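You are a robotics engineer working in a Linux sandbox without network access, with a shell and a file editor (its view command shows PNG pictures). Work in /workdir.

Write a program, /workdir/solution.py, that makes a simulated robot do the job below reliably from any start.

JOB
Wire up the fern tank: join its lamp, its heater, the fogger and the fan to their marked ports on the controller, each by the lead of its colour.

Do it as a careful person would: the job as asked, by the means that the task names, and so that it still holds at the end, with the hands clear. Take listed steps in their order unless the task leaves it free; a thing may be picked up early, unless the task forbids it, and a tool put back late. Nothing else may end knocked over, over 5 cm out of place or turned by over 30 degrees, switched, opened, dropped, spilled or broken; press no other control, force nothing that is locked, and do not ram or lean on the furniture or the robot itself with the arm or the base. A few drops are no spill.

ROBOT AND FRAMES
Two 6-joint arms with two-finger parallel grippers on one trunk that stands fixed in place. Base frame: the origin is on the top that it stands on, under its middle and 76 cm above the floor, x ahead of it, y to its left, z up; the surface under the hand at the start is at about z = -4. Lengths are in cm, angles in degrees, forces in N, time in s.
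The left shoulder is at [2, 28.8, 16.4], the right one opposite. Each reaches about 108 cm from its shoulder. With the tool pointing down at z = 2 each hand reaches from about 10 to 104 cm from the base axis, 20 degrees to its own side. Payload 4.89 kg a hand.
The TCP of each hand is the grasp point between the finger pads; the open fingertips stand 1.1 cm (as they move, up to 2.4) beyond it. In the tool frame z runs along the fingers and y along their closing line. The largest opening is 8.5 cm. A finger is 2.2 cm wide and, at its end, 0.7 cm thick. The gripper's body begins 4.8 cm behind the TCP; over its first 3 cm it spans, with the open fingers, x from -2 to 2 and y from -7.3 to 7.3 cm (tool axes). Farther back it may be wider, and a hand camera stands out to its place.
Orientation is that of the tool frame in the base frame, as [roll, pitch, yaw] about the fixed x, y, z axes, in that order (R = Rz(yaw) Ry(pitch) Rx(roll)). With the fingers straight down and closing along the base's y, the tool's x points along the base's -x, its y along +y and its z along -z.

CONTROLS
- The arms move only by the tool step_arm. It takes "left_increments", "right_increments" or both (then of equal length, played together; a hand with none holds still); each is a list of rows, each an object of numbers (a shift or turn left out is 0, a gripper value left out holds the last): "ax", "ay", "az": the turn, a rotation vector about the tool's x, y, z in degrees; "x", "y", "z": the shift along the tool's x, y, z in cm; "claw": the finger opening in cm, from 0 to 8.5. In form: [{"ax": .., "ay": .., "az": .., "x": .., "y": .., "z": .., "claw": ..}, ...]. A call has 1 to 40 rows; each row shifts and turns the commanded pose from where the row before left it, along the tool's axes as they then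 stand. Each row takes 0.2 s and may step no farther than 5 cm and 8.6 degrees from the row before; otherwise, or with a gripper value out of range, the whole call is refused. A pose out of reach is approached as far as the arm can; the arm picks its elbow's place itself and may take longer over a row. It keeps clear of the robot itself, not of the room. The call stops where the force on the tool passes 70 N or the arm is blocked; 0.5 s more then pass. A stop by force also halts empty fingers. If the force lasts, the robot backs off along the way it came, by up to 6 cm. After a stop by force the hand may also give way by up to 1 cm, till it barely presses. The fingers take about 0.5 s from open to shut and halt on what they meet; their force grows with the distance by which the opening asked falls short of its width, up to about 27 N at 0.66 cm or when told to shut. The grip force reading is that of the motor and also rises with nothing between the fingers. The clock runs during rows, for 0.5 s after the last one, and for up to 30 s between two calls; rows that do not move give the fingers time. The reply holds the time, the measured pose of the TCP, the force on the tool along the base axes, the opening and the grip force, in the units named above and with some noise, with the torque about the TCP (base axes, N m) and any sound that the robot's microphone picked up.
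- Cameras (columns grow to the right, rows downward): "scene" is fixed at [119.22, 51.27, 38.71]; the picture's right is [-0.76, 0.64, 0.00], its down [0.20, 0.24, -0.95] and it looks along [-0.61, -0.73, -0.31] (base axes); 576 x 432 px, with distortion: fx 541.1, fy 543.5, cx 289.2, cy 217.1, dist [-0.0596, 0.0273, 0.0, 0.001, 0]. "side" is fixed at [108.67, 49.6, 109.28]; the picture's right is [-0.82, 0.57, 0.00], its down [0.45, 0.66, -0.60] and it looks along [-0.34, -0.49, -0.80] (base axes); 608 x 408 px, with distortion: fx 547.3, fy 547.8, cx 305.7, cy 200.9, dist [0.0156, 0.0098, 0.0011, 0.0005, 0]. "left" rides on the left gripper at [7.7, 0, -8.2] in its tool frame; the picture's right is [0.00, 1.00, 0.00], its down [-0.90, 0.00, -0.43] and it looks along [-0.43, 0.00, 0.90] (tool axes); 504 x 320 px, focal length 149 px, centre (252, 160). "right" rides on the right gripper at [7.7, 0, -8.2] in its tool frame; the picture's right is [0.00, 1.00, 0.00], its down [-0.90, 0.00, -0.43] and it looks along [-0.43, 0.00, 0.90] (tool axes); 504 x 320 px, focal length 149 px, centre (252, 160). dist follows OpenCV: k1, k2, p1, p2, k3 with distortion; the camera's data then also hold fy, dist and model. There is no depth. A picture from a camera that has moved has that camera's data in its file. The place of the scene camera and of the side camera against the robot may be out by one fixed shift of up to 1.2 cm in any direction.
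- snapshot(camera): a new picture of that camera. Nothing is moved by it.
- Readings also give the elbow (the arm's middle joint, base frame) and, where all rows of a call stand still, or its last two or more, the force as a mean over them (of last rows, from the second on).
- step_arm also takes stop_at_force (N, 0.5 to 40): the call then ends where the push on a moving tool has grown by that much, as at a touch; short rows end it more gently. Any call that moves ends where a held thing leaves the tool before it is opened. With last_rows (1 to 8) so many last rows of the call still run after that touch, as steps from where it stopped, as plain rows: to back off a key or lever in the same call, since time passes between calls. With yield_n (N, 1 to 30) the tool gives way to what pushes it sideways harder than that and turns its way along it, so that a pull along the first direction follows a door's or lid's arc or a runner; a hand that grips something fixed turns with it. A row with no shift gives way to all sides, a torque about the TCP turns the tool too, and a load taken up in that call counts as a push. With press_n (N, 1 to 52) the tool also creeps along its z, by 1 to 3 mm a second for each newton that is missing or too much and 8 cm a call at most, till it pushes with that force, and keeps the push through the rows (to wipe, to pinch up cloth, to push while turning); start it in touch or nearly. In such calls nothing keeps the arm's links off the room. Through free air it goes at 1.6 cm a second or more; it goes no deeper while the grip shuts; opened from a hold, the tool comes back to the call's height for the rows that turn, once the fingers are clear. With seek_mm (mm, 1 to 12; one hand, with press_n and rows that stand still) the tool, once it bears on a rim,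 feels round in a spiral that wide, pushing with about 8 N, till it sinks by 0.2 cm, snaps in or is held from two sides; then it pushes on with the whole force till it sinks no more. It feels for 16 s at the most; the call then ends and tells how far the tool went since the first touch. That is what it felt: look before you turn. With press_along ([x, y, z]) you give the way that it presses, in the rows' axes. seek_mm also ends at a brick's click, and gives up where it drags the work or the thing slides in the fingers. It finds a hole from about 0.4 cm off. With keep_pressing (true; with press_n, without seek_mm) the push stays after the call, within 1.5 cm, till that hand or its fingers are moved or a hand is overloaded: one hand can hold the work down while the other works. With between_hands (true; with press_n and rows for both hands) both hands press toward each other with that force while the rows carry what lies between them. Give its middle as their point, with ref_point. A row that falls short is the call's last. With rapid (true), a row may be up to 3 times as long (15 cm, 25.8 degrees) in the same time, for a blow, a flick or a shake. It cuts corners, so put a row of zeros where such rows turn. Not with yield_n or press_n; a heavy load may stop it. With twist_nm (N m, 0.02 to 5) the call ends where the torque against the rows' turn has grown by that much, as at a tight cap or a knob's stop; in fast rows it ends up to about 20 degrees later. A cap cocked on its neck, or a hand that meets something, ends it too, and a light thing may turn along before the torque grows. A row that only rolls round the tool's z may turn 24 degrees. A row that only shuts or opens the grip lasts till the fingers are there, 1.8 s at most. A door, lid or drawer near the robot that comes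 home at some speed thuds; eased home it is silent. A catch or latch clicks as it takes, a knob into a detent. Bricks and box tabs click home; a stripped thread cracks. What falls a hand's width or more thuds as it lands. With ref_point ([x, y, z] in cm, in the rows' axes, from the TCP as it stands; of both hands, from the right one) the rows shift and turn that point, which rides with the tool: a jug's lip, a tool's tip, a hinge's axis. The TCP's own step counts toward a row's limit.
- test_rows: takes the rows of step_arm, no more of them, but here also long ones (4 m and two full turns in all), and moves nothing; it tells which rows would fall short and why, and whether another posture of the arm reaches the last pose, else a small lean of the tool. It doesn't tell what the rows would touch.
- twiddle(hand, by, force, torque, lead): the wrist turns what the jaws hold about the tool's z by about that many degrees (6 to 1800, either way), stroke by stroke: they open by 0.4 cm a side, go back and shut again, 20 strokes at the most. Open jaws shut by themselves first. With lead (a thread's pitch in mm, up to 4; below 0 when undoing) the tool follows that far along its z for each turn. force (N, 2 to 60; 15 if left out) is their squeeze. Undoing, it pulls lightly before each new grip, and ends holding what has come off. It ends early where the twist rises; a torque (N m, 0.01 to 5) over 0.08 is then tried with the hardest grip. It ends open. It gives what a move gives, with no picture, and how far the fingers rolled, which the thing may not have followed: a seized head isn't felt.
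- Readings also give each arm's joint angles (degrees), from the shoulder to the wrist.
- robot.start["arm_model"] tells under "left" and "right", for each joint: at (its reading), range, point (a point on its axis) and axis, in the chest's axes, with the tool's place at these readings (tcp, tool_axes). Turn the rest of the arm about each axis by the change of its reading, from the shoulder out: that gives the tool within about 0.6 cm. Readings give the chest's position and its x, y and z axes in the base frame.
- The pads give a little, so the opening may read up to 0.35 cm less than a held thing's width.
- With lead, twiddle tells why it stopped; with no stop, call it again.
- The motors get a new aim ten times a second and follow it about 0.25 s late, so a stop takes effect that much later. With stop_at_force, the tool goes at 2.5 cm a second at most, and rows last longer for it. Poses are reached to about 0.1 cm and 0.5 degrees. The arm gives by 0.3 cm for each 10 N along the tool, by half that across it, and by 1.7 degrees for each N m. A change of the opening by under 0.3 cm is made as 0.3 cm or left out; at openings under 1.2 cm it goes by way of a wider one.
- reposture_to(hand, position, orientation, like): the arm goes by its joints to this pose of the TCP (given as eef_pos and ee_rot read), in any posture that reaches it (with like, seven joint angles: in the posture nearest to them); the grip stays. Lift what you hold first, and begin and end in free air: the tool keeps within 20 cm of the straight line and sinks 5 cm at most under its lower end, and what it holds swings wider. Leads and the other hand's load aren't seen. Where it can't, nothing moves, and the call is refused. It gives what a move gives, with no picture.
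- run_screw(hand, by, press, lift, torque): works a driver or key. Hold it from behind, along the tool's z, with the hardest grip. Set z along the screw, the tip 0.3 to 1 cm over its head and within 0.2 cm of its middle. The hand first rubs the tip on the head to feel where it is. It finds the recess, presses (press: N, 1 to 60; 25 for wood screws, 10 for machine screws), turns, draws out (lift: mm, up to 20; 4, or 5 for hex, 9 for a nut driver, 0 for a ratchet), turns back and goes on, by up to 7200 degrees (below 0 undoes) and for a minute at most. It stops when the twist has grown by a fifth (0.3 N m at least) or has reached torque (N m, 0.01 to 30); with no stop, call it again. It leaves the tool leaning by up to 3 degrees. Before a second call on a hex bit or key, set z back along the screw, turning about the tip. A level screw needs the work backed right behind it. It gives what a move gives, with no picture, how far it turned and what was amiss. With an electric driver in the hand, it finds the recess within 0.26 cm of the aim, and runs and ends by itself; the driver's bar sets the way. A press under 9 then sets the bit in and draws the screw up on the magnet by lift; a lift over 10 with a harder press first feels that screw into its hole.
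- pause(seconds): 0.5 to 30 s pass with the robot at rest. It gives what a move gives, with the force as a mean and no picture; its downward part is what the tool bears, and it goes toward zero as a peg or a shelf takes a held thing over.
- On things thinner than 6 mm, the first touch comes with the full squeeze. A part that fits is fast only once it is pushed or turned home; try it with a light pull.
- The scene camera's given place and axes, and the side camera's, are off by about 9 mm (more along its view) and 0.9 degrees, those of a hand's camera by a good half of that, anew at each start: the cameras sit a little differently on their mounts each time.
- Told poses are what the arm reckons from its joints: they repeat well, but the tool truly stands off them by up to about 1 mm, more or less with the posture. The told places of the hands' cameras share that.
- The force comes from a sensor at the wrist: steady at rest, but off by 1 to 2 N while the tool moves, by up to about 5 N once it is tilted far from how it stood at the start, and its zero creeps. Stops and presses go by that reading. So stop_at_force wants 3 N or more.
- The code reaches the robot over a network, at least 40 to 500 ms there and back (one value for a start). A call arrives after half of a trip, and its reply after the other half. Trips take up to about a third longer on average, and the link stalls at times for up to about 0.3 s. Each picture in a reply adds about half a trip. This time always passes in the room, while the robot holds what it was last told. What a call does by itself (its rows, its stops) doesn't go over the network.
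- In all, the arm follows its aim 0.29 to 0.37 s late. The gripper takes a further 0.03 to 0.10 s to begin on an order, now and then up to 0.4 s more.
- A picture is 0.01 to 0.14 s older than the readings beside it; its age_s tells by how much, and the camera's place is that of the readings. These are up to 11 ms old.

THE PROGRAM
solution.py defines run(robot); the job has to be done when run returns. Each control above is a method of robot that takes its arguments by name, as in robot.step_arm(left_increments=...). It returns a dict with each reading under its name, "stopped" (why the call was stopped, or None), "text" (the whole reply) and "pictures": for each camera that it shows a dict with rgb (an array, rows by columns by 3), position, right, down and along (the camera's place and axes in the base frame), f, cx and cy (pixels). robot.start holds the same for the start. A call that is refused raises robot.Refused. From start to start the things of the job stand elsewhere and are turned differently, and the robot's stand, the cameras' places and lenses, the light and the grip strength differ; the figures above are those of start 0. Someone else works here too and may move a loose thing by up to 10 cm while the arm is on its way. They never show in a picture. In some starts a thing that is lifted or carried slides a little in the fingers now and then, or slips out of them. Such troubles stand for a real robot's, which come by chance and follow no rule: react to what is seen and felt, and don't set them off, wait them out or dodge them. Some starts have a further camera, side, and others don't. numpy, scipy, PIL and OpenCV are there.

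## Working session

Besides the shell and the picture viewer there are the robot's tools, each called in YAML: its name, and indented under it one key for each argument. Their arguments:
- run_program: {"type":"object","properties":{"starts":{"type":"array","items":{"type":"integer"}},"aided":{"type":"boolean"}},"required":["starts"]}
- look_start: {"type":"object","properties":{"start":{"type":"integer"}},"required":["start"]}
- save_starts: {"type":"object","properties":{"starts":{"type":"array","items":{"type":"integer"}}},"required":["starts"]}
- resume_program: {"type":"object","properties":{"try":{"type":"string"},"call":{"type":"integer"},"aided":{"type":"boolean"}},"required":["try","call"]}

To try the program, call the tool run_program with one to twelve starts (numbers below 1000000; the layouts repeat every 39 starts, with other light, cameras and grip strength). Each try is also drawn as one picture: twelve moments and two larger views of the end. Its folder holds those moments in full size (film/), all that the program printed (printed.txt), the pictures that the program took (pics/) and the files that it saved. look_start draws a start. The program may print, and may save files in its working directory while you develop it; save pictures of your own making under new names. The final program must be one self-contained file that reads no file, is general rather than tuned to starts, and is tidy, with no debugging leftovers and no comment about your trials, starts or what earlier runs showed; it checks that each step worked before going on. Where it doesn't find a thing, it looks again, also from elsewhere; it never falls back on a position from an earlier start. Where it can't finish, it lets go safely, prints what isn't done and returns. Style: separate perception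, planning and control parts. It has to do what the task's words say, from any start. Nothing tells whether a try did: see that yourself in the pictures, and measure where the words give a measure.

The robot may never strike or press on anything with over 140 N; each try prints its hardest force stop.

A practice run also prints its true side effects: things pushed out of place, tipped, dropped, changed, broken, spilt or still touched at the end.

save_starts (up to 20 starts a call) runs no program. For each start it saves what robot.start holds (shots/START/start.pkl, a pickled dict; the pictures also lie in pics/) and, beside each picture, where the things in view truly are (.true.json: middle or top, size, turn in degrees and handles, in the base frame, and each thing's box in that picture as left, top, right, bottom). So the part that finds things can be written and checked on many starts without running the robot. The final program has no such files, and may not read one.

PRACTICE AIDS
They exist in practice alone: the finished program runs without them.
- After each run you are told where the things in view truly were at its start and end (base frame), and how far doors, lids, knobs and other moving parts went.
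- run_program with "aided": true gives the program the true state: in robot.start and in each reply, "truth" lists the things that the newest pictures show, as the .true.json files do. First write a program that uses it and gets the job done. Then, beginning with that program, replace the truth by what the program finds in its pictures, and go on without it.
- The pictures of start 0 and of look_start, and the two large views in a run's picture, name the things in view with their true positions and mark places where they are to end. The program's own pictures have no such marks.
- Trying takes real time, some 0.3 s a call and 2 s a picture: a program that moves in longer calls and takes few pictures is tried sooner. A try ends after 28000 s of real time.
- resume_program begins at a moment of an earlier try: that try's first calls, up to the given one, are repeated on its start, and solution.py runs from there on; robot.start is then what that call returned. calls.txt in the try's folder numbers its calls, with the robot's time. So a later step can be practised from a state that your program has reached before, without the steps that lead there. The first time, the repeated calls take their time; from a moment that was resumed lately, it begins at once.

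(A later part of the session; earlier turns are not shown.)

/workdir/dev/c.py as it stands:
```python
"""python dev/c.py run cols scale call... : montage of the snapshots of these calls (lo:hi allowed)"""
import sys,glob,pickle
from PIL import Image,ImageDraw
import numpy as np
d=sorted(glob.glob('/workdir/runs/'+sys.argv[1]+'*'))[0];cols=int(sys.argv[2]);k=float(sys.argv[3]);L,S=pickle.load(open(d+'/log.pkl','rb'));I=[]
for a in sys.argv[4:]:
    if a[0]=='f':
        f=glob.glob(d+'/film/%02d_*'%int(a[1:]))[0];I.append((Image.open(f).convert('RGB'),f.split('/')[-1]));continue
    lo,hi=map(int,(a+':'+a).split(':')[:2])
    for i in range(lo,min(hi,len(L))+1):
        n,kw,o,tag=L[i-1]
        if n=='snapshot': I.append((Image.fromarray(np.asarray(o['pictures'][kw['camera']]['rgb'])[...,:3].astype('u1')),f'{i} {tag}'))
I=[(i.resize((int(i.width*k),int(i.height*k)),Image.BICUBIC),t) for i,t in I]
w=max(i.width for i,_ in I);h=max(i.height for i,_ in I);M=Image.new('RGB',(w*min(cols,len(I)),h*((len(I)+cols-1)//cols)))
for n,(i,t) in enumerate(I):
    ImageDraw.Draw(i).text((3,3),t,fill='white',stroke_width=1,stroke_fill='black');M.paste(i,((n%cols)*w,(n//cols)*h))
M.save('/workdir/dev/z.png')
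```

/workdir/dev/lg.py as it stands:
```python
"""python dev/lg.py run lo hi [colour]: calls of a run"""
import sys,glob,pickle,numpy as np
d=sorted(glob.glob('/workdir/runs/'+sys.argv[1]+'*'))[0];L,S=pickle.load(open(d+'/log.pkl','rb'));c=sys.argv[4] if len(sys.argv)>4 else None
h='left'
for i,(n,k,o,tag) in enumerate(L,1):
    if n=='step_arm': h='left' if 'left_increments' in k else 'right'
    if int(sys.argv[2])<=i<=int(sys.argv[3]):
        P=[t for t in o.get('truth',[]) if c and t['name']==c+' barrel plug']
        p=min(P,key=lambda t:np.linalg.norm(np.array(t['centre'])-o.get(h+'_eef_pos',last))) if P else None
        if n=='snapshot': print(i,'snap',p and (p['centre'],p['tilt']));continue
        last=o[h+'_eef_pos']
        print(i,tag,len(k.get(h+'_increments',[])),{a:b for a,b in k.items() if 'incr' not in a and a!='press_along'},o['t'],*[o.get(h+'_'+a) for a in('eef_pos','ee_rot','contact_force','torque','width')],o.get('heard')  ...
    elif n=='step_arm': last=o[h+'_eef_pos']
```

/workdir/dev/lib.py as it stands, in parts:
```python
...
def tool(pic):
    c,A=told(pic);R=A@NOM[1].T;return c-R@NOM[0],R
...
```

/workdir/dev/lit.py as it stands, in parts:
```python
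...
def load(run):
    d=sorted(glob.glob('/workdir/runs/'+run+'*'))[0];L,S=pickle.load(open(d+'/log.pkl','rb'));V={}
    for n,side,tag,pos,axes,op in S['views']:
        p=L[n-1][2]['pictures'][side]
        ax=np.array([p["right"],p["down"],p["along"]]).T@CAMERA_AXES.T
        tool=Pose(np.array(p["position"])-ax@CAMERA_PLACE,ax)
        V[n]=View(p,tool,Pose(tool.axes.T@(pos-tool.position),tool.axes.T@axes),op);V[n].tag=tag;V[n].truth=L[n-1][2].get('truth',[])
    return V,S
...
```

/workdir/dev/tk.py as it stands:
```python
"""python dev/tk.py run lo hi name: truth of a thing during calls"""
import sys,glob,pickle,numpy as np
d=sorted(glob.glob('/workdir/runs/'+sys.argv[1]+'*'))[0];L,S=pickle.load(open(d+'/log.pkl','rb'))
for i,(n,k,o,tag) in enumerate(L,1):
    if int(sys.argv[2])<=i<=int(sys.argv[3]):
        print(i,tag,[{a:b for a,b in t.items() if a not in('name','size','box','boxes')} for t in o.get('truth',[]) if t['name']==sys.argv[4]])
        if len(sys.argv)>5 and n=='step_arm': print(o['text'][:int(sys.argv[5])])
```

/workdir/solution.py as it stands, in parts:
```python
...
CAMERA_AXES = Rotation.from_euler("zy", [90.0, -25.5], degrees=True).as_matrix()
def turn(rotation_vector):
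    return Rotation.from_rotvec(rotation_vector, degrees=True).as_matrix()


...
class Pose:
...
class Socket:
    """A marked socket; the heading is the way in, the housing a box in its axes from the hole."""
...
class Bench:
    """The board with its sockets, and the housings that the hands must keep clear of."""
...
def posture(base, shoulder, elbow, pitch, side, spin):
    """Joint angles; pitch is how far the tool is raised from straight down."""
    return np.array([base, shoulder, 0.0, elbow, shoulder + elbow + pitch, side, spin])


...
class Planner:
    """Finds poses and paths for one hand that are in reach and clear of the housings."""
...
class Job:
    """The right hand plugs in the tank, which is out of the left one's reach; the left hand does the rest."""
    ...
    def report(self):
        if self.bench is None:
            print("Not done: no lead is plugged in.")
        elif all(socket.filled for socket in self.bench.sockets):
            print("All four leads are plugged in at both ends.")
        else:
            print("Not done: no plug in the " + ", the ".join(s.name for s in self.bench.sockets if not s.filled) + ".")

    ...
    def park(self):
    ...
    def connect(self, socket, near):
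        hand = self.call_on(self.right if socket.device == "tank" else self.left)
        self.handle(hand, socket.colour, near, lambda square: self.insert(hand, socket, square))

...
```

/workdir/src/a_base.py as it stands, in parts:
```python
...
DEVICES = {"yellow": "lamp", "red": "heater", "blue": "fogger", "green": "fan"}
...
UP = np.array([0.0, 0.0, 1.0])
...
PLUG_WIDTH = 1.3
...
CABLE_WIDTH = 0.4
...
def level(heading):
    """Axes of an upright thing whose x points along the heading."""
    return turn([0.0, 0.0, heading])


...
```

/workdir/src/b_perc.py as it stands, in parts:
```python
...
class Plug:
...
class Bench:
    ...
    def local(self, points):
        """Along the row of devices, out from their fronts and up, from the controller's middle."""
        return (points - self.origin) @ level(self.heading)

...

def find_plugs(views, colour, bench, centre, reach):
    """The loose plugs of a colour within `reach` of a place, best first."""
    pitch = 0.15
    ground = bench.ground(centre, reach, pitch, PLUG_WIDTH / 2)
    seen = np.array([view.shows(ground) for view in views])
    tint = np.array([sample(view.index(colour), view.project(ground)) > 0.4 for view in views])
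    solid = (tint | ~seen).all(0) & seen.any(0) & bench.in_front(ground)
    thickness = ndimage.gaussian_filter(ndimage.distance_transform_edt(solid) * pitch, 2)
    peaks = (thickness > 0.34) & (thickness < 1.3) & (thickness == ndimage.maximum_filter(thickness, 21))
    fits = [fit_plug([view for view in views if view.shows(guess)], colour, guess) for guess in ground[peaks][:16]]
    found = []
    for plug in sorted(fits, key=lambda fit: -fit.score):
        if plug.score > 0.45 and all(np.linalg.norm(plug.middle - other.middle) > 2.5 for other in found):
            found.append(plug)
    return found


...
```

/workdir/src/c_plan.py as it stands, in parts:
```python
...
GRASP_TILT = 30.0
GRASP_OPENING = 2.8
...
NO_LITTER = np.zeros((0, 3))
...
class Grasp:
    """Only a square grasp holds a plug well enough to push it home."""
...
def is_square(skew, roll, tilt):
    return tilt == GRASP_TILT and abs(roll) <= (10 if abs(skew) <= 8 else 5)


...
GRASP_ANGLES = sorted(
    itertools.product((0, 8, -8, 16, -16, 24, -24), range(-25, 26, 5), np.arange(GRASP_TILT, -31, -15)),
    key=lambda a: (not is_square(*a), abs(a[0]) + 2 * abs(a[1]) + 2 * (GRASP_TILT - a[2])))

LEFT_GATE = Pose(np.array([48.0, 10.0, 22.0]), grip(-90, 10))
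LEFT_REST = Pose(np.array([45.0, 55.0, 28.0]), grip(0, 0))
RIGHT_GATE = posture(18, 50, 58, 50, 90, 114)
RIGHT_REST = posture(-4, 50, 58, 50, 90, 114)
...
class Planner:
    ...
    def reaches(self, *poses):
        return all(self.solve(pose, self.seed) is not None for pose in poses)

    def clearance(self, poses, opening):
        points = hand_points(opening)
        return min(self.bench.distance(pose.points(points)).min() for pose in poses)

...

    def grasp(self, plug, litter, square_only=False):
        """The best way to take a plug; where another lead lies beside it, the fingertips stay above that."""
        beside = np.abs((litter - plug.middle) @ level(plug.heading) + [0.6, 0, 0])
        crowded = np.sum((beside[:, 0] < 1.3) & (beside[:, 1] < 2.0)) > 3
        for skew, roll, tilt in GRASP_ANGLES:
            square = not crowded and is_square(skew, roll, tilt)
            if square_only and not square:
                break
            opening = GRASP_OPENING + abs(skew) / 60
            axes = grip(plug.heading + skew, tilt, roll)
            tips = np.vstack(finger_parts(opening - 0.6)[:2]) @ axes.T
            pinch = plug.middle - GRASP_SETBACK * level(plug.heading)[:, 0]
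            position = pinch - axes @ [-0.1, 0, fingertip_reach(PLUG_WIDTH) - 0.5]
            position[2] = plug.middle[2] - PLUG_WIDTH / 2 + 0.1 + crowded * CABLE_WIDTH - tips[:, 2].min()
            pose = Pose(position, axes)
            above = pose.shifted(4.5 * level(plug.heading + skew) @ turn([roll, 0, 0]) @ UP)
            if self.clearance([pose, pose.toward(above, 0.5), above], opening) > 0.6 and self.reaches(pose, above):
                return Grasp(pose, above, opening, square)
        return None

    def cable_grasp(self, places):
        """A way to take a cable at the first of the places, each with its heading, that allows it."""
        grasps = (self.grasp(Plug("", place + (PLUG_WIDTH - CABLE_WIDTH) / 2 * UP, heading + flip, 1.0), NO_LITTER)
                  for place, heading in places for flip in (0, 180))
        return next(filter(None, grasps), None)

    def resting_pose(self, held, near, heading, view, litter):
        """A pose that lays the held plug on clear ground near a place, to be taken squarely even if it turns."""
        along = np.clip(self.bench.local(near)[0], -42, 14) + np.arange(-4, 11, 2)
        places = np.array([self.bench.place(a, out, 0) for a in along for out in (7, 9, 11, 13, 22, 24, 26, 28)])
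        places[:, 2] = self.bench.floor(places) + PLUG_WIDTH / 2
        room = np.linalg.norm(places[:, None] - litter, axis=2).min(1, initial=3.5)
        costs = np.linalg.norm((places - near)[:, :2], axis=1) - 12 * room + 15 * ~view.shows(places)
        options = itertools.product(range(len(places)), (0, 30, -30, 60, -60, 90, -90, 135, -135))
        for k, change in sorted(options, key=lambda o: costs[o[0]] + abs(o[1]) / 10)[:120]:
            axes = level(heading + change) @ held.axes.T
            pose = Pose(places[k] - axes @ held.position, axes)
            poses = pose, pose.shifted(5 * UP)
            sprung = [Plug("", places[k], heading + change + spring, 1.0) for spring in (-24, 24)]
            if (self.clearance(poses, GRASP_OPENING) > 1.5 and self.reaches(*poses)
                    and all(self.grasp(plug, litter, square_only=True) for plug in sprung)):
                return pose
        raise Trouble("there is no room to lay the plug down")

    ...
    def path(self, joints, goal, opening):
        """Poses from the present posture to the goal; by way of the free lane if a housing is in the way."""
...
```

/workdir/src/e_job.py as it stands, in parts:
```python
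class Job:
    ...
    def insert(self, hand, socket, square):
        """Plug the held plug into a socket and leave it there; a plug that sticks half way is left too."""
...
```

```bash
cd /workdir && python dev/lg.py 045_start147 300 322 yellow | cut -c1-220; python dev/c.py 045_start147 2 1.6 301:305 313:315
```

```text
300 find 6 {} 523.3 [72.35, 1.4, 7.99] [179.7, 12.0, 88.3] [-0.1, -0.2, 0.0] [0.03, -0.04, 0.02] 2.35    ([82.3, -20.9, 0.4], 91)
301 snap ([82.3, -20.9, 0.4], 91)
302 find 7 {} 525.9 [84.91, 1.0, 7.91] [170.5, 11.6, 86.3] [-1.3, 0.6, 0.0] [-0.1, -0.2, 0.02] 2.35    ([82.3, -20.9, 0.4], 91)
303 snap ([82.3, -20.9, 0.4], 91)
304 find 6 {} 528.3 [94.91, 0.85, 8.11] [144.3, 9.8, 81.5] [-1.7, 1.6, -0.6] [-0.23, -0.28, -0.08] 2.35    ([98.9, -19.9, -2.3], 90)
305 snap ([98.9, -19.9, -2.3], 90)
306 drag_clear 7 {} 535.4 [97.99, -13.32, 4.37] [151.4, 27.2, 106.6] [-1.6, 2.0, -0.4] [-0.25, -0.25, -0.11] 2.35    ([98.9, -19.9, -2.3], 90)
307 drag_clear 1 {} 536.4 [97.99, -13.31, 4.37] [151.4, 27.2, 106.5] [-1.6, 2.0, -0.2] [-0.26, -0.22, -0.11] 3.07    ([98.9, -19.9, -2.3], 90)
308 drag_clear 12 {'stop_at_force': 5.0} 539.6 [99.7, -12.3, 0.35] [151.9, 26.7, 106.7] [-2.3, 1.7, -0.3] [-0.22, -0.31, -0.06] 3.07    ([98.9, -19.9, -2.3], 90)
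309 drag_clear 1 {} 540.8 [99.7, -12.31, 0.34] [151.9, 26.7, 106.7] [-2.2, 1.7, -0.4] [-0.21, -0.33, -0.07] 0.0    ([98.9, -19.9, -2.3], 90)
310 drag_clear 11 {} 543.7 [91.62, -6.93, 4.33] [151.9, 26.8, 106.7] [-2.0, 1.6, -0.3] [-0.19, -0.27, -0.05] 0.0    ([98.9, -19.9, -2.3], 90)
311 drag_clear 1 {} 544.9 [91.61, -6.92, 4.33] [151.3, 26.9, 106.5] [-1.8, 1.9, -0.2] [-0.22, -0.25, -0.1] 2.81    ([98.9, -19.9, -2.3], 90)
312 find 7 {} 547.1 [94.5, -14.19, 7.97] [165.0, 11.8, 85.4] [-0.8, 1.0, -0.2] [-0.14, -0.13, -0.02] 2.81    ([98.9, -19.9, -2.3], 90)
313 snap ([98.9, -19.9, -2.3], 90)
314 find 6 {} 549.4 [84.48, -13.91, 7.98] [179.5, 12.1, 88.3] [-0.6, 0.1, -0.1] [0.0, -0.11, 0.01] 2.81    ([82.3, -20.9, 0.4], 91)
315 snap ([82.3, -20.9, 0.4], 91)
316 drag_clear 8 {} 556.4 [98.23, -14.76, 4.27] [152.1, 26.7, 106.4] [-2.3, 1.9, -0.5] [-0.24, -0.35, -0.11] 2.81    ([98.9, -19.9, -2.3], 90)
317 drag_clear 1 {} 557.4 [98.22, -14.76, 4.26] [152.0, 26.7, 106.3] [-2.3, 2.1, -0.4] [-0.26, -0.32, -0.13] 3.07    ([98.9, -19.9, -2.3], 90)
318 drag_clear 11 {'stop_at_force': 5.0} 560.4 [99.85, -13.68, 0.29] [151.6, 26.9, 106.6] [-2.4, 2.2, 0.2] [-0.26, -0.27, -0.1] 3.07    ([98.9, -19.9, -2.3], 90)
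319 drag_clear 1 {} 561.5 [99.85, -13.67, 0.29] [151.6, 26.9, 106.6] [-2.3, 2.0, 0.0] [-0.24, -0.27, -0.09] 0.0    ([98.9, -19.9, -2.3], 90)
320 drag_clear 11 {} 564.5 [91.75, -8.56, 4.38] [151.6, 26.9, 106.6] [-2.3, 2.0, -0.3] [-0.24, -0.34, -0.1] 0.0    ([98.9, -19.9, -2.3], 90)
321 drag_clear 1 {} 565.6 [91.76, -8.56, 4.37] [151.6, 26.9, 106.6] [-2.3, 2.2, -0.1] [-0.25, -0.31, -0.12] 2.81    ([98.9, -19.9, -2.3], 90)
322 find 7 {} 567.9 [94.38, -14.18, 7.96] [164.7, 11.6, 85.2] [-1.0, 0.9, 0.1] [-0.1, -0.15, -0.01] 2.81    ([98.9, -19.9, -2.3], 90)
```

View /workdir/dev/z.png

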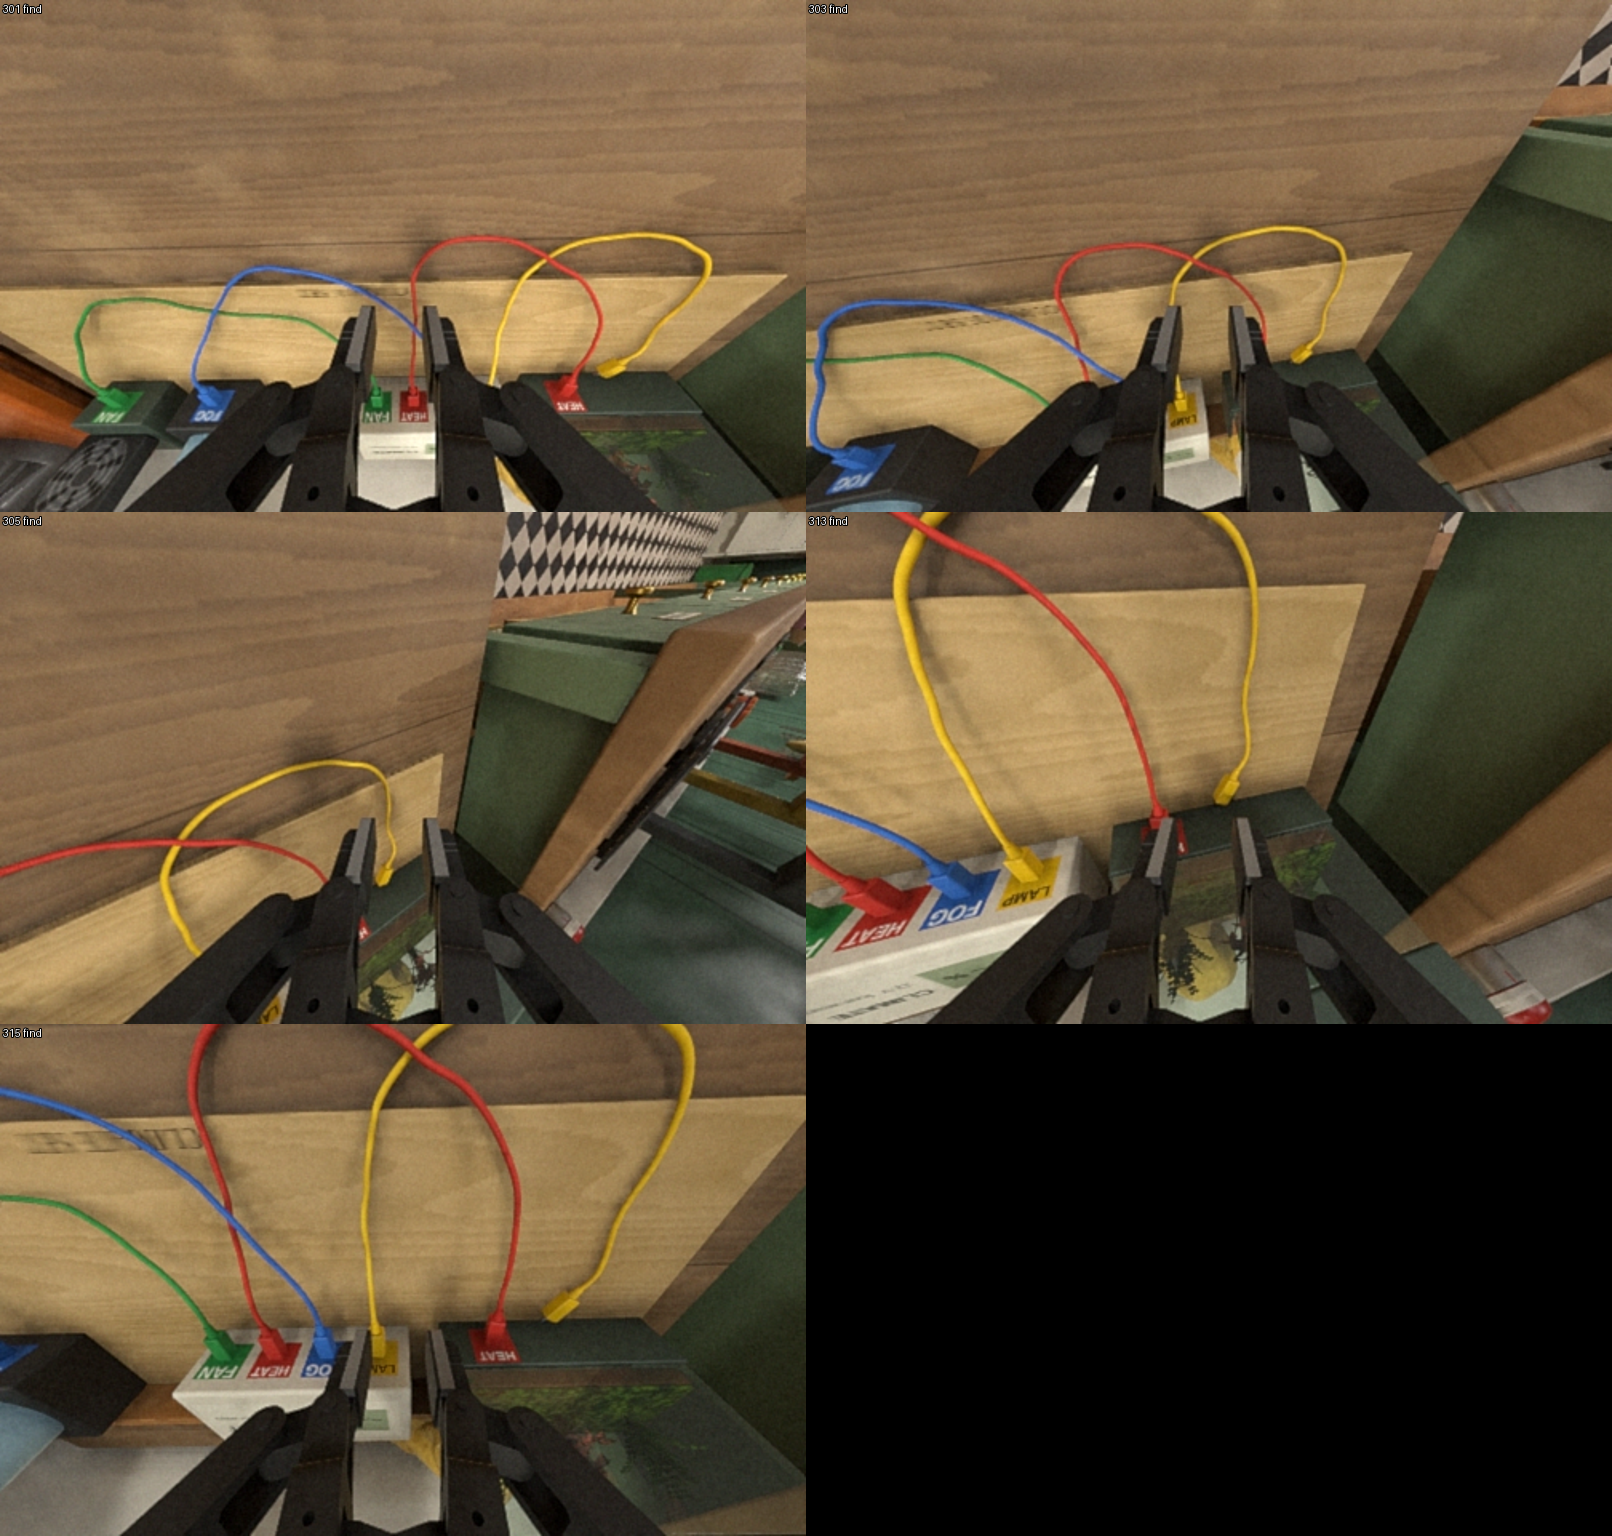

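```bash
cd /workdir && python - <<'E'
p='src/c_plan.py';s=open(p).read()
s=s.replace('''    key=lambda a: (not is_square(*a), abs(a[0]) + 2 * abs(a[1]) + 2 * (GRASP_TILT - a[2])))
''','''    key=lambda a: (not is_square(*a), abs(a[0]) + 2 * abs(a[1]) + 2 * (GRASP_TILT - a[2])))
SQUARE_ANGLES = [angles for angles in GRASP_ANGLES if is_square(*angles)]
# Fingers that lean sideways would shut above a thin cable.
CABLE_ANGLES = list(itertools.product((0, 25, -25, 50, -50), [0], (GRASP_TILT, 10, 45)))
''')
s=s.replace("def grasp(self, plug, litter, square_only=False):","def grasp(self, plug, litter, angles=GRASP_ANGLES):")
s=s.replace('''        for skew, roll, tilt in GRASP_ANGLES:
            square = not crowded and is_square(skew, roll, tilt)
            if square_only and not square:
                break
''','''        for skew, roll, tilt in angles:
''')
s=s.replace("return Grasp(pose, above, opening, square)","return Grasp(pose, above, opening, not crowded and is_square(skew, roll, tilt))")
s=s.replace('''        grasps = (self.grasp(Plug("", place + (PLUG_WIDTH - CABLE_WIDTH) / 2 * UP, heading + flip, 1.0), NO_LITTER)
                  for place, heading in places for flip in (0, 180))
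        return next(filter(None, grasps), None)
''','''        stand_ins = (Plug("", place + (PLUG_WIDTH - CABLE_WIDTH) / 2 * UP, heading + flip, 1.0)
                     for place, heading in places for flip in (0, 180))
        return next(filter(None, (self.grasp(plug, NO_LITTER, CABLE_ANGLES) for plug in stand_ins)), None)
''')
s=s.replace('''            sprung = [Plug("", places[k], heading + change + spring, 1.0) for spring in (-24, 24)]
            if (self.clearance(poses, GRASP_OPENING) > 1.5 and self.reaches(*poses)
                    and all(self.grasp(plug, litter, square_only=True) for plug in sprung)):
''','''            grasps = (self.grasp(Plug("", places[k], heading + change + spring, 1.0), litter, SQUARE_ANGLES)
                      for spring in (-24, 24))
            if (self.clearance(poses, GRASP_OPENING) > 1.5 and self.reaches(*poses)
                    and all(grasp and grasp.square for grasp in grasps)):
''')
open(p,'w').write(s)
E
python dev/lg.py 045_start147 294 300 yellow | cut -c1-200; python dev/tk.py 045_start147 303 303 "controller"; python - <<'E'
import pickle
L,S=pickle.load(open('/workdir/runs/045_start147/log.pkl','rb'))
for t in L[302][2]['truth']: print(t['name'],t['centre'])
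print(S['bench'])
E
```

```text
294 find 7 {} 515.8 [84.52, -13.91, 7.95] [-179.7, 12.1, 88.1] [-1.3, -0.2, 0.1] [0.02, -0.2, 0.06] 2.35    ([82.3, -20.9, 0.4], 91)
295 snap ([82.3, -20.9, 0.4], 91)
296 find 6 {} 518.1 [94.47, -14.18, 8.07] [164.6, 11.4, 85.5] [-1.2, 0.8, 0.2] [-0.1, -0.19, 0.01] 2.35 thud   ([98.9, -19.9, -2.3], 90)
297 snap ([98.9, -19.9, -2.3], 90)
298 find 9 {} 521.1 [82.34, 1.16, 7.96] [174.7, 12.1, 87.2] [-0.2, 0.2, 0.3] [0.0, -0.06, 0.0] 2.35    ([82.3, -20.9, 0.4], 91)
299 snap ([82.3, -20.9, 0.4], 91)
300 find 6 {} 523.3 [72.35, 1.4, 7.99] [179.7, 12.0, 88.3] [-0.1, -0.2, 0.0] [0.03, -0.04, 0.02] 2.35    ([82.3, -20.9, 0.4], 91)
303 find [{'centre': [75.5, -27.3, 0.5], 'yaw': 180.0, 'tilt': 0, 'foot_top_z': [-3.0, 4.0]}]
blue lead [62.6, -9.2, -1.7]
blue barrel plug [77.8, -20.9, 0.4]
blue barrel plug [47.5, -20.8, 0.0]
yellow lead [91.6, -7.5, -2.5]
yellow barrel plug [98.9, -19.9, -2.3]
yellow barrel plug [82.3, -20.9, 0.4]
green lead [51.1, -10.5, -1.8]
green barrel plug [68.8, -20.8, 0.4]
green barrel plug [35.0, -20.8, 0.0]
red lead [81.9, -7.8, -1.9]
red barrel plug [92.5, -20.6, -0.4]
red barrel plug [73.3, -20.9, 0.4]
climate set board [67.5, -19.3, -1.2]
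controller [75.5, -27.3, 0.5]
fern tank [98.0, -27.0, 6.5]
(array([ 75.21448529, -22.68119845,   0.        ]), np.float64(-1.621643253327124))
```

```bash
cd /workdir && cat > dev/exp3.py <<'E'

def _go(robot):
    job=Job(robot)
    H={'yellow':[(82.3,.4),(92.5,13.3)],'blue':[(77.8,.4),(47.5,0)],'red':[(73.3,.4),(92.5,-.4)],'green':[(68.8,.4),(35,0)]}
    job.bench=Bench({c:[Socket(c,np.array([x,-22.2,z]),-90.) for x,z in v] for c,v in H.items()})
    for s in job.bench.sockets: s.filled=s.name!='lamp'
    h=job.right;job.at_work=h;h.planner=Planner(h.kinematics,job.bench,posture(24,56,48,0,90,114))
    h.mount=Pose(np.array([8.3,.3,-7.4]),CAMERA_AXES@turn([.5,0,-.2]))
    s=job.bench.inlets['yellow']
    job.connect(s,np.array([98,-19,-2.]))
    job.park();job.report()
_run=_go
E
(cat src/[a-e]_*.py dev/spy.py dev/exp3.py) > solution.py
```

```text
(no output)
```

resume_program:
  try: "045_start147"
  call: 300
  aided: true

```text
start 147: the program ran to its end; ended at 705 s after 98 calls; force stops 0; side effects: none; picture: runs/052_start147/film.png
truly, at the start (base frame, cm): blue lead middle [65.5, -18.0, -2.7]; blue barrel plug middle [91.6, -18.0, -2.3], turned 77.0 degrees; blue barrel plug middle [39.4, -18.0, -2.3], turned -77.0 degrees; yellow lead middle [69.5, -14.5, -2.7]; yellow barrel plug middle [95.6, -14.6, -2.3], turned 79.0 degrees; yellow barrel plug middle [43.4, -14.6, -2.3], turned -77.0 degrees; green lead middle [65.5, -11.2, -2.7]; green barrel plug middle [91.6, -11.2, -2.3], turned 84.0 degrees; green barrel plug middle [39.4, -11.2, -2.3], turned -79.0 degrees; red lead middle [69.5, -7.8, -2.7]; red barrel plug middle [95.6, -7.8, -2.3], turned 84.0 degrees; red barrel plug middle [43.4, -7.8, -2.3], turned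 -72.0 degrees; airing fan middle [35.0, -27.2, 3.9], turned -180.0 degrees; fogger middle [47.5, -27.2, 6.0], turned -180.0 degrees; plant guide card middle [-12.1, -23.3, 6.8], turned 82.0 degrees
truly, at the end (base frame, cm): blue lead middle [65.9, -15.2, -2.7]; blue barrel plug middle [91.6, -13.5, -2.3], turned -65.0 degrees; blue barrel plug middle [40.1, -18.5, -2.3], turned 68.0 degrees; yellow lead middle [90.1, -6.1, 2.7]; yellow barrel plug middle [92.4, -20.6, 13.4], turned 0.0 degrees; yellow barrel plug middle [81.1, -11.8, 0.4], turned -157.0 degrees; green lead middle [50.3, -7.8, -2.1]; green barrel plug middle [68.4, -16.6, 0.4], turned -72.0 degrees; green barrel plug middle [35.0, -20.8, 0.0], turned 42.0 degrees; red lead middle [82.2, -5.3, -2.0]; red barrel plug middle [92.4, -20.6, -0.4], turned -4.0 degrees; red barrel plug middle [72.7, -15.1, 0.4], turned 145.0 degrees; fern tank middle [98.0, -27.1, 6.5], turned -180.0 degrees; dial middle [125.0, -41.0, 16.8], turned to 0.0 degrees (shut 0.0, open 355.0); kitchen timer middle [125.0, -41.0, 13.7], turned -180.0 degrees; yellow t-shirt middle [92.9, -46.0, -0.8], its own corners (two of the hem, then the upper outer ends) [[92.5, -38.1, -3.9], [93.3, -45.3, -3.9], [83.1, -50.9, -3.9], [100.6, -40.5, -3.9]], the middle of its top edge [90.7, -54.4, -3.5], 20% lying open
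truly, parts that move: dial turns from 0 (shut) to 355 (open) degrees: 0 at the start, 0 to 0 on the way, 0 at the end
Taking the yellow lead again: the plug needs a better grasp.
 MOVED #28 drag_clear controller 1.4,6.9,0.0,-340.0
 DRAG #29
Taking the yellow lead again: the plug could not be taken where it lay.
Taking the yellow lead again: the plug needs a better grasp.
Taking the yellow lead again: the plug needs a better grasp.
 ! #84 insert  row 16  
 ! #88 insert  row 10  
All four leads are plugged in at both ends.
end 704.7 s 98 calls; filled 8
```

```bash
cd /workdir && cat runs/052_start147/notes.txt; python dev/lg.py 052_start147 1 34 yellow | cut -c1-200; python dev/c.py 052_start147 3 1.1 1:36
```

```text
#4 529s found yellow 9.3,11.6 -166 sc 0.64 ('0.1,0.1,0.1', 86)
#11 543s held False -0.4,-0.0,1.9 1.33 0.1,0.1,0.1,2.4
#19 564s laid 7.3,11.1,-2.1
#23 568s found yellow 5.8,-1.0 87 sc 0.52 ('2.4,-0.9,2.8', 91) ODD
#33 595s found yellow 10.7,11.9 -141 sc 0.70 ('0.2,-0.1,0.1', 89)
#39 607s held False -0.4,0.0,2.3 1.33 0.3,0.0,0.0,-0.4
#47 622s laid 12.8,13.0,-2.2
#51 626s found yellow 13.2,12.7 -108 sc 0.64 ('0.1,-0.1,0.1', 88)
SLID #58 pick 0.6,-0.0,0.0,-2.3
#58 636s held False 0.1,-0.0,2.8 1.33 0.6,-0.0,0.0,-2.3
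SLID #59 lay_down 0.6,0.0,0.0,6.0
#66 649s laid 12.7,13.0,-2.2
#70 653s found yellow 12.6,12.4 -102 sc 0.65 ('0.0,-0.2,0.1', 90)
#77 664s held True 0.1,-0.0,2.6 1.33 0.0,0.0,0.1,0.1
SLID #85 insert -0.7,-0.2,-0.4,3.0
SLID #86 insert 0.1,-0.2,-0.4,3.5
SLID #89 insert 0.1,0.0,-0.4,-5.2
#95 694s in lamp ('-1.4,-0.3,0.1', 90)Traceback (most recent call last):
  File "/workdir/dev/lg.py", line 9, in <module>
    p=min(P,key=lambda t:np.linalg.norm(np.array(t['centre'])-o.get(h+'_eef_pos',last))) if P else None
      ~~~^^^^^^^^^^^^^^^^^^^^^^^^^^^^^^^^^^^^^^^^^^^^^^^^^^^^^^^^^^^^^^^^^^^^^^^^^^^^^^^
  File "/workdir/dev/lg.py", line 9, in <lambda>
    p=min(P,key=lambda t:np.linalg.norm(np.array(t['centre'])-o.get(h+'_eef_pos',last))) if P else None
                                                                                 ^^^^
NameError: name 'last' is not defined. Did you mean: 'list'?
```

View /workdir/dev/z.png

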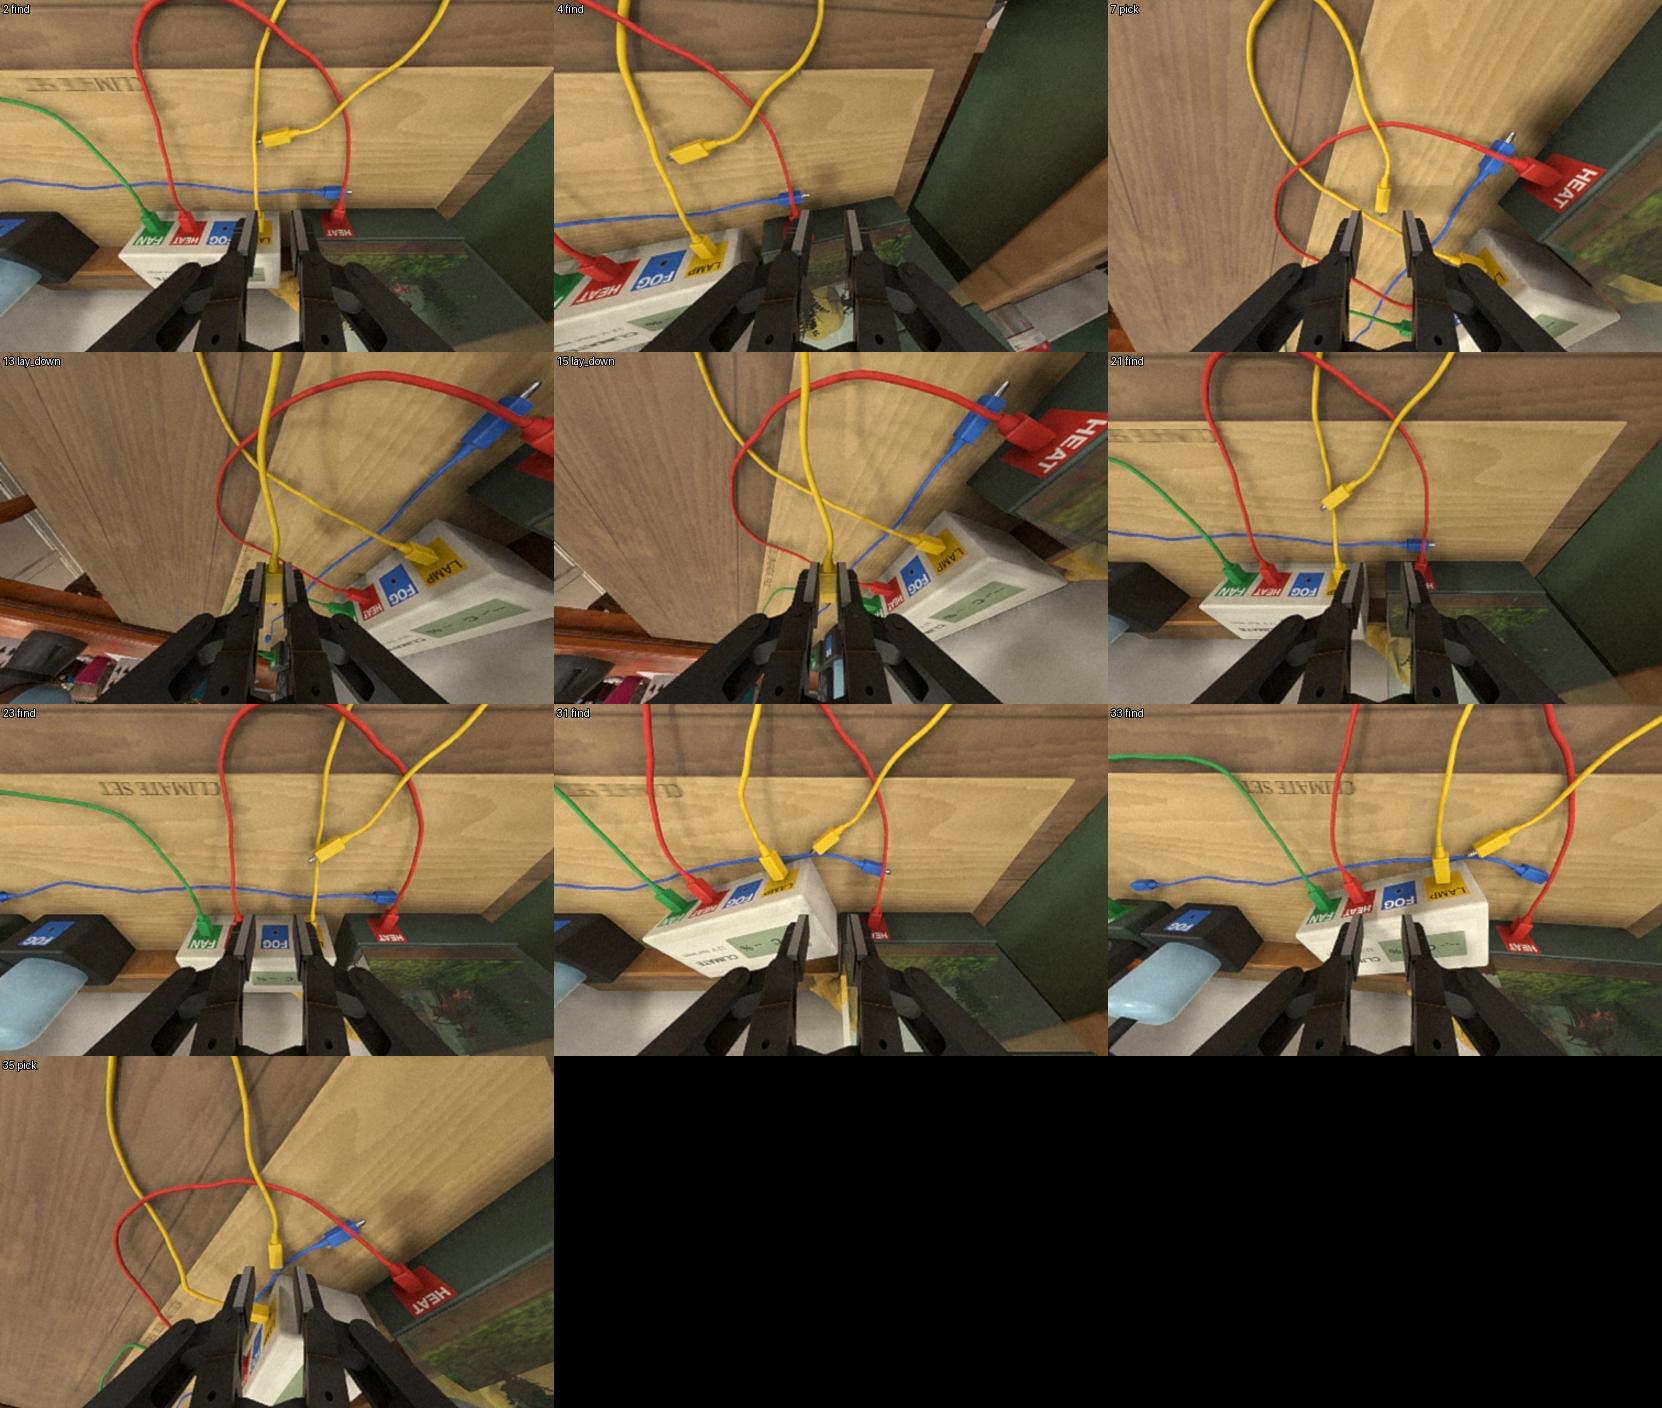

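```bash
cd /workdir && cat dev/lit.py; cat dev/lib2.py | head -40; sed -i "s/^h='left'$/h='left';last=[0,0,0]/" dev/lg.py
```

```text
import sys,glob,pickle,numpy as np
sys.path.insert(0,'/workdir')
exec(''.join(open(f).read() for f in sorted(glob.glob('/workdir/src/[a-c]_*.py'))))
from PIL import Image
def load(run):
    d=sorted(glob.glob('/workdir/runs/'+run+'*'))[0];L,S=pickle.load(open(d+'/log.pkl','rb'));V={}
    for n,side,tag,pos,axes,op in S['views']:
        p=L[n-1][2]['pictures'][side]
        ax=np.array([p["right"],p["down"],p["along"]]).T@CAMERA_AXES.T
        tool=Pose(np.array(p["position"])-ax@CAMERA_PLACE,ax)
        V[n]=View(p,tool,Pose(tool.axes.T@(pos-tool.position),tool.axes.T@axes),op);V[n].tag=tag;V[n].truth=L[n-1][2].get('truth',[])
    return V,S
if __name__=='__main__':
    V,S=load(sys.argv[1]);rows=[]
    for n in map(int,sys.argv[2:]):
        v=V[n];im=v.rgb.astype('u1');m=im.copy()//3
        for c,rgb in dict(yellow=(255,255,0),red=(255,0,0),blue=(0,0,255),green=(0,255,0)).items():
            k=ndimage.maximum_filter(v.index(c),3)>LEAD_TINT[c];m[k]=np.maximum(m[k],rgb) if c!='yellow' else rgb
        rows.append(np.hstack([im,m]))
    Image.fromarray(np.vstack(rows)).save('/workdir/dev/z.png')
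import sys,pickle,glob,json
import numpy as np
from PIL import Image,ImageDraw
for f in sorted(glob.glob('/workdir/src/[a-e]_*.py')): exec(open(f).read())
np.set_printoptions(precision=2,suppress=True,linewidth=170)
def toolpose(pic):
    A=np.array([pic['right'],pic['down'],pic['along']]).T@CAMERA_AXES.T
    return Pose(np.array(pic['position'])-A@CAMERA_PLACE,A)
def mk(pic,mount,w):
    return View(pic,toolpose(pic),mount if isinstance(mount,Pose) else Pose(*mount),w)
def loadrun(r):
    """shots: list of dict(call,side,tag,pic,w,truth,mount)"""
    d=sorted(glob.glob('/workdir/runs/'+r+'*'))[0];L,S=pickle.load(open(d+'/log.pkl','rb'));out=[];w={};T={}
    M={v[0]:v for v in S['views']}
    for i,(n,k,o,tag) in enumerate(L,1):
        for h in('left','right'):
            if h+'_width' in o: w[h]=o[h+'_width']
        for t in o.get('truth',[]): T.setdefault(t['name'],t)
        if n=='snapshot' and k['camera'] in w:
            h=k['camera'];pic=o['pictures'][h];e=dict(call=i,side=h,tag=tag,pic=pic,w=w[h],truth=o.get('truth',[]),mount=None)
            if i in M:
                t=toolpose(pic);e['mount']=(t.axes.T@(M[i][3]-t.position),t.axes.T@M[i][4])
            out.append(e)
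    return out,T
def draw(view,box,k,pts=(),gamma=1,lines=()):
    x0,y0,x1,y1=box=[int(v) for v in box]
    a=Image.fromarray((255*(view.rgb/255)**gamma).astype('u1')).crop(box).resize(((x1-x0)*k,(y1-y0)*k),Image.BICUBIC);d=ImageDraw.Draw(a)
    for u,v in pts: X,Y=(u-x0+.5)*k,(v-y0+.5)*k;d.ellipse([X-1,Y-1,X+1,Y+1],fill='magenta')
    for L in lines: d.line([((u-x0+.5)*k,(v-y0+.5)*k) for u,v in L],fill='cyan')
    return a
def sheet(ims,cols=3,out='/workdir/dev/z.png'):
    w=max(i.width for i in ims);h=max(i.height for i in ims)
    M=Image.new('RGB',(w*cols,h*((len(ims)+cols-1)//cols)))
    for k,i in enumerate(ims): M.paste(i,((k%cols)*w,(k//cols)*h))
    M.save(out)
def true_holes(T):
    H={}
    def at(n,a,z): t=T[n];R=level(t['yaw']-180);return np.append((np.array(t['centre'])+R@[a,5,0])[:2],z)
    for c,a in zip(('green','red','blue','yellow'),(-6.75,-2.25,2.25,6.75)): H[c,'port']=at('controller',a,.4)
    H['red','in']=at('fern tank',-5.5,-.4);H['yellow','in']=at('fern tank',-5.5,13);H['blue','in']=at('fogger',0,0.);H['green','in']=at('airing fan',0,0.)
```

```bash
cd /workdir && python - <<'E'
p='src/b_perc.py';s=open(p).read()
s=s.replace('''def find_plugs(views, colour, bench, centre, reach):
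    """The loose plugs of a colour within `reach` of a place, best first."""
    pitch = 0.15
    ground = bench.ground(centre, reach, pitch, PLUG_WIDTH / 2)
''','''def find_plugs(views, colour, bench, centre, reach, lift=0.0):
    """The loose plugs of a colour that lie `lift` above the floor within `reach` of a place, best first."""
    pitch = 0.15
    ground = bench.ground(centre, reach, pitch, PLUG_WIDTH / 2 + lift)
''')
open(p,'w').write(s)
E
cat > dev/t_lift.py <<'E'
import sys,glob,pickle
sys.path.insert(0,'/workdir/dev')
from lit import *
from multiprocessing import Pool
np.set_printoptions(precision=1,suppress=True)
def bench_of(V):
    T={}
    for n in sorted(V):
        for t in V[n].truth: T.setdefault(t['name'],t)
    def at(n,a,z): t=T[n];R=level(t['yaw']-180);return np.append((np.array(t['centre'])+R@[a,5,0])[:2],z)
    H={c:[at('controller',a,.4)] for c,a in zip(('green','red','blue','yellow'),(-6.75,-2.25,2.25,6.75))}
    if 'fogger' not in T: T['fogger']=dict(centre=at('controller',-28,0)-[0,5,0],yaw=180)
    if 'airing fan' not in T: T['airing fan']=dict(centre=at('controller',-40.5,0)-[0,5,0],yaw=180)
    H['red'].append(at('fern tank',-5.5,-.4));H['yellow'].append(at('fern tank',-5.5,13));H['blue'].append(at('fogger',0,0.));H['green'].append(at('airing fan',0,0.))
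    return Bench({c:[Socket(c,h,-90.) for h in v] for c,v in H.items()})
def go(run):
    out=[]
    try: V,S=load(run);B=bench_of(V)
    except Exception as e: return [f'{run} {e!r}']
    N=[n for n in sorted(V) if V[n].tag=='find']
    k=0
    while k+1<len(N):
        a,b=N[k:k+2]
        if b-a>3: k+=1;continue
        k+=2;views=[V[a],V[b]];c=(V[a].tool.position+V[b].tool.position)/2
        for col in DEVICES:
            T=[t for t in V[b].truth if t['name']==col+' barrel plug' and np.abs(np.array(t['centre'])-c)[:2].max()<20]
            F=[(l,p) for l in (0,.8,1.6,2.4) for p in find_plugs(views,col,B,c,20,l)]
            out.append((run,b,col,[(np.array(t['centre']),t['tilt'],B.local(np.array(t['centre']))) for t in T],[(l,p.middle,p.score,B.local(p.middle)) for l,p in F]))
    return out
if __name__=='__main__':
    R=[r for pat in sys.argv[1:] for r in sorted(x.split('/')[-1] for x in glob.glob('/workdir/runs/'+pat+'*'))]
    with Pool(8) as p: res=sum(p.map(go,R,1),[])
    pickle.dump(res,open('/workdir/dev/lift.pkl','wb'))
    print(len(res),[r for r in res if isinstance(r,str)])
E
nproc; grep -l DROP runs/*/printed.txt | tr '\n' ' '; time python dev/t_lift.py 052
```

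```text
2
runs/028_start10/printed.txt runs/028_start14/printed.txt runs/028_start7/printed.txt runs/028_start9/printed.txt runs/035_start1/printed.txt runs/035_start12/printed.txt runs/035_start19/printed.txt runs/035_start5/printed.txt runs/036_start1/printed.txt runs/036_start2/printed.txt runs/036_start3/printed.txt runs/036_start4/printed.txt 20 []
real	0m7.728s
user	0m7.616s
sys	0m0.282s
```

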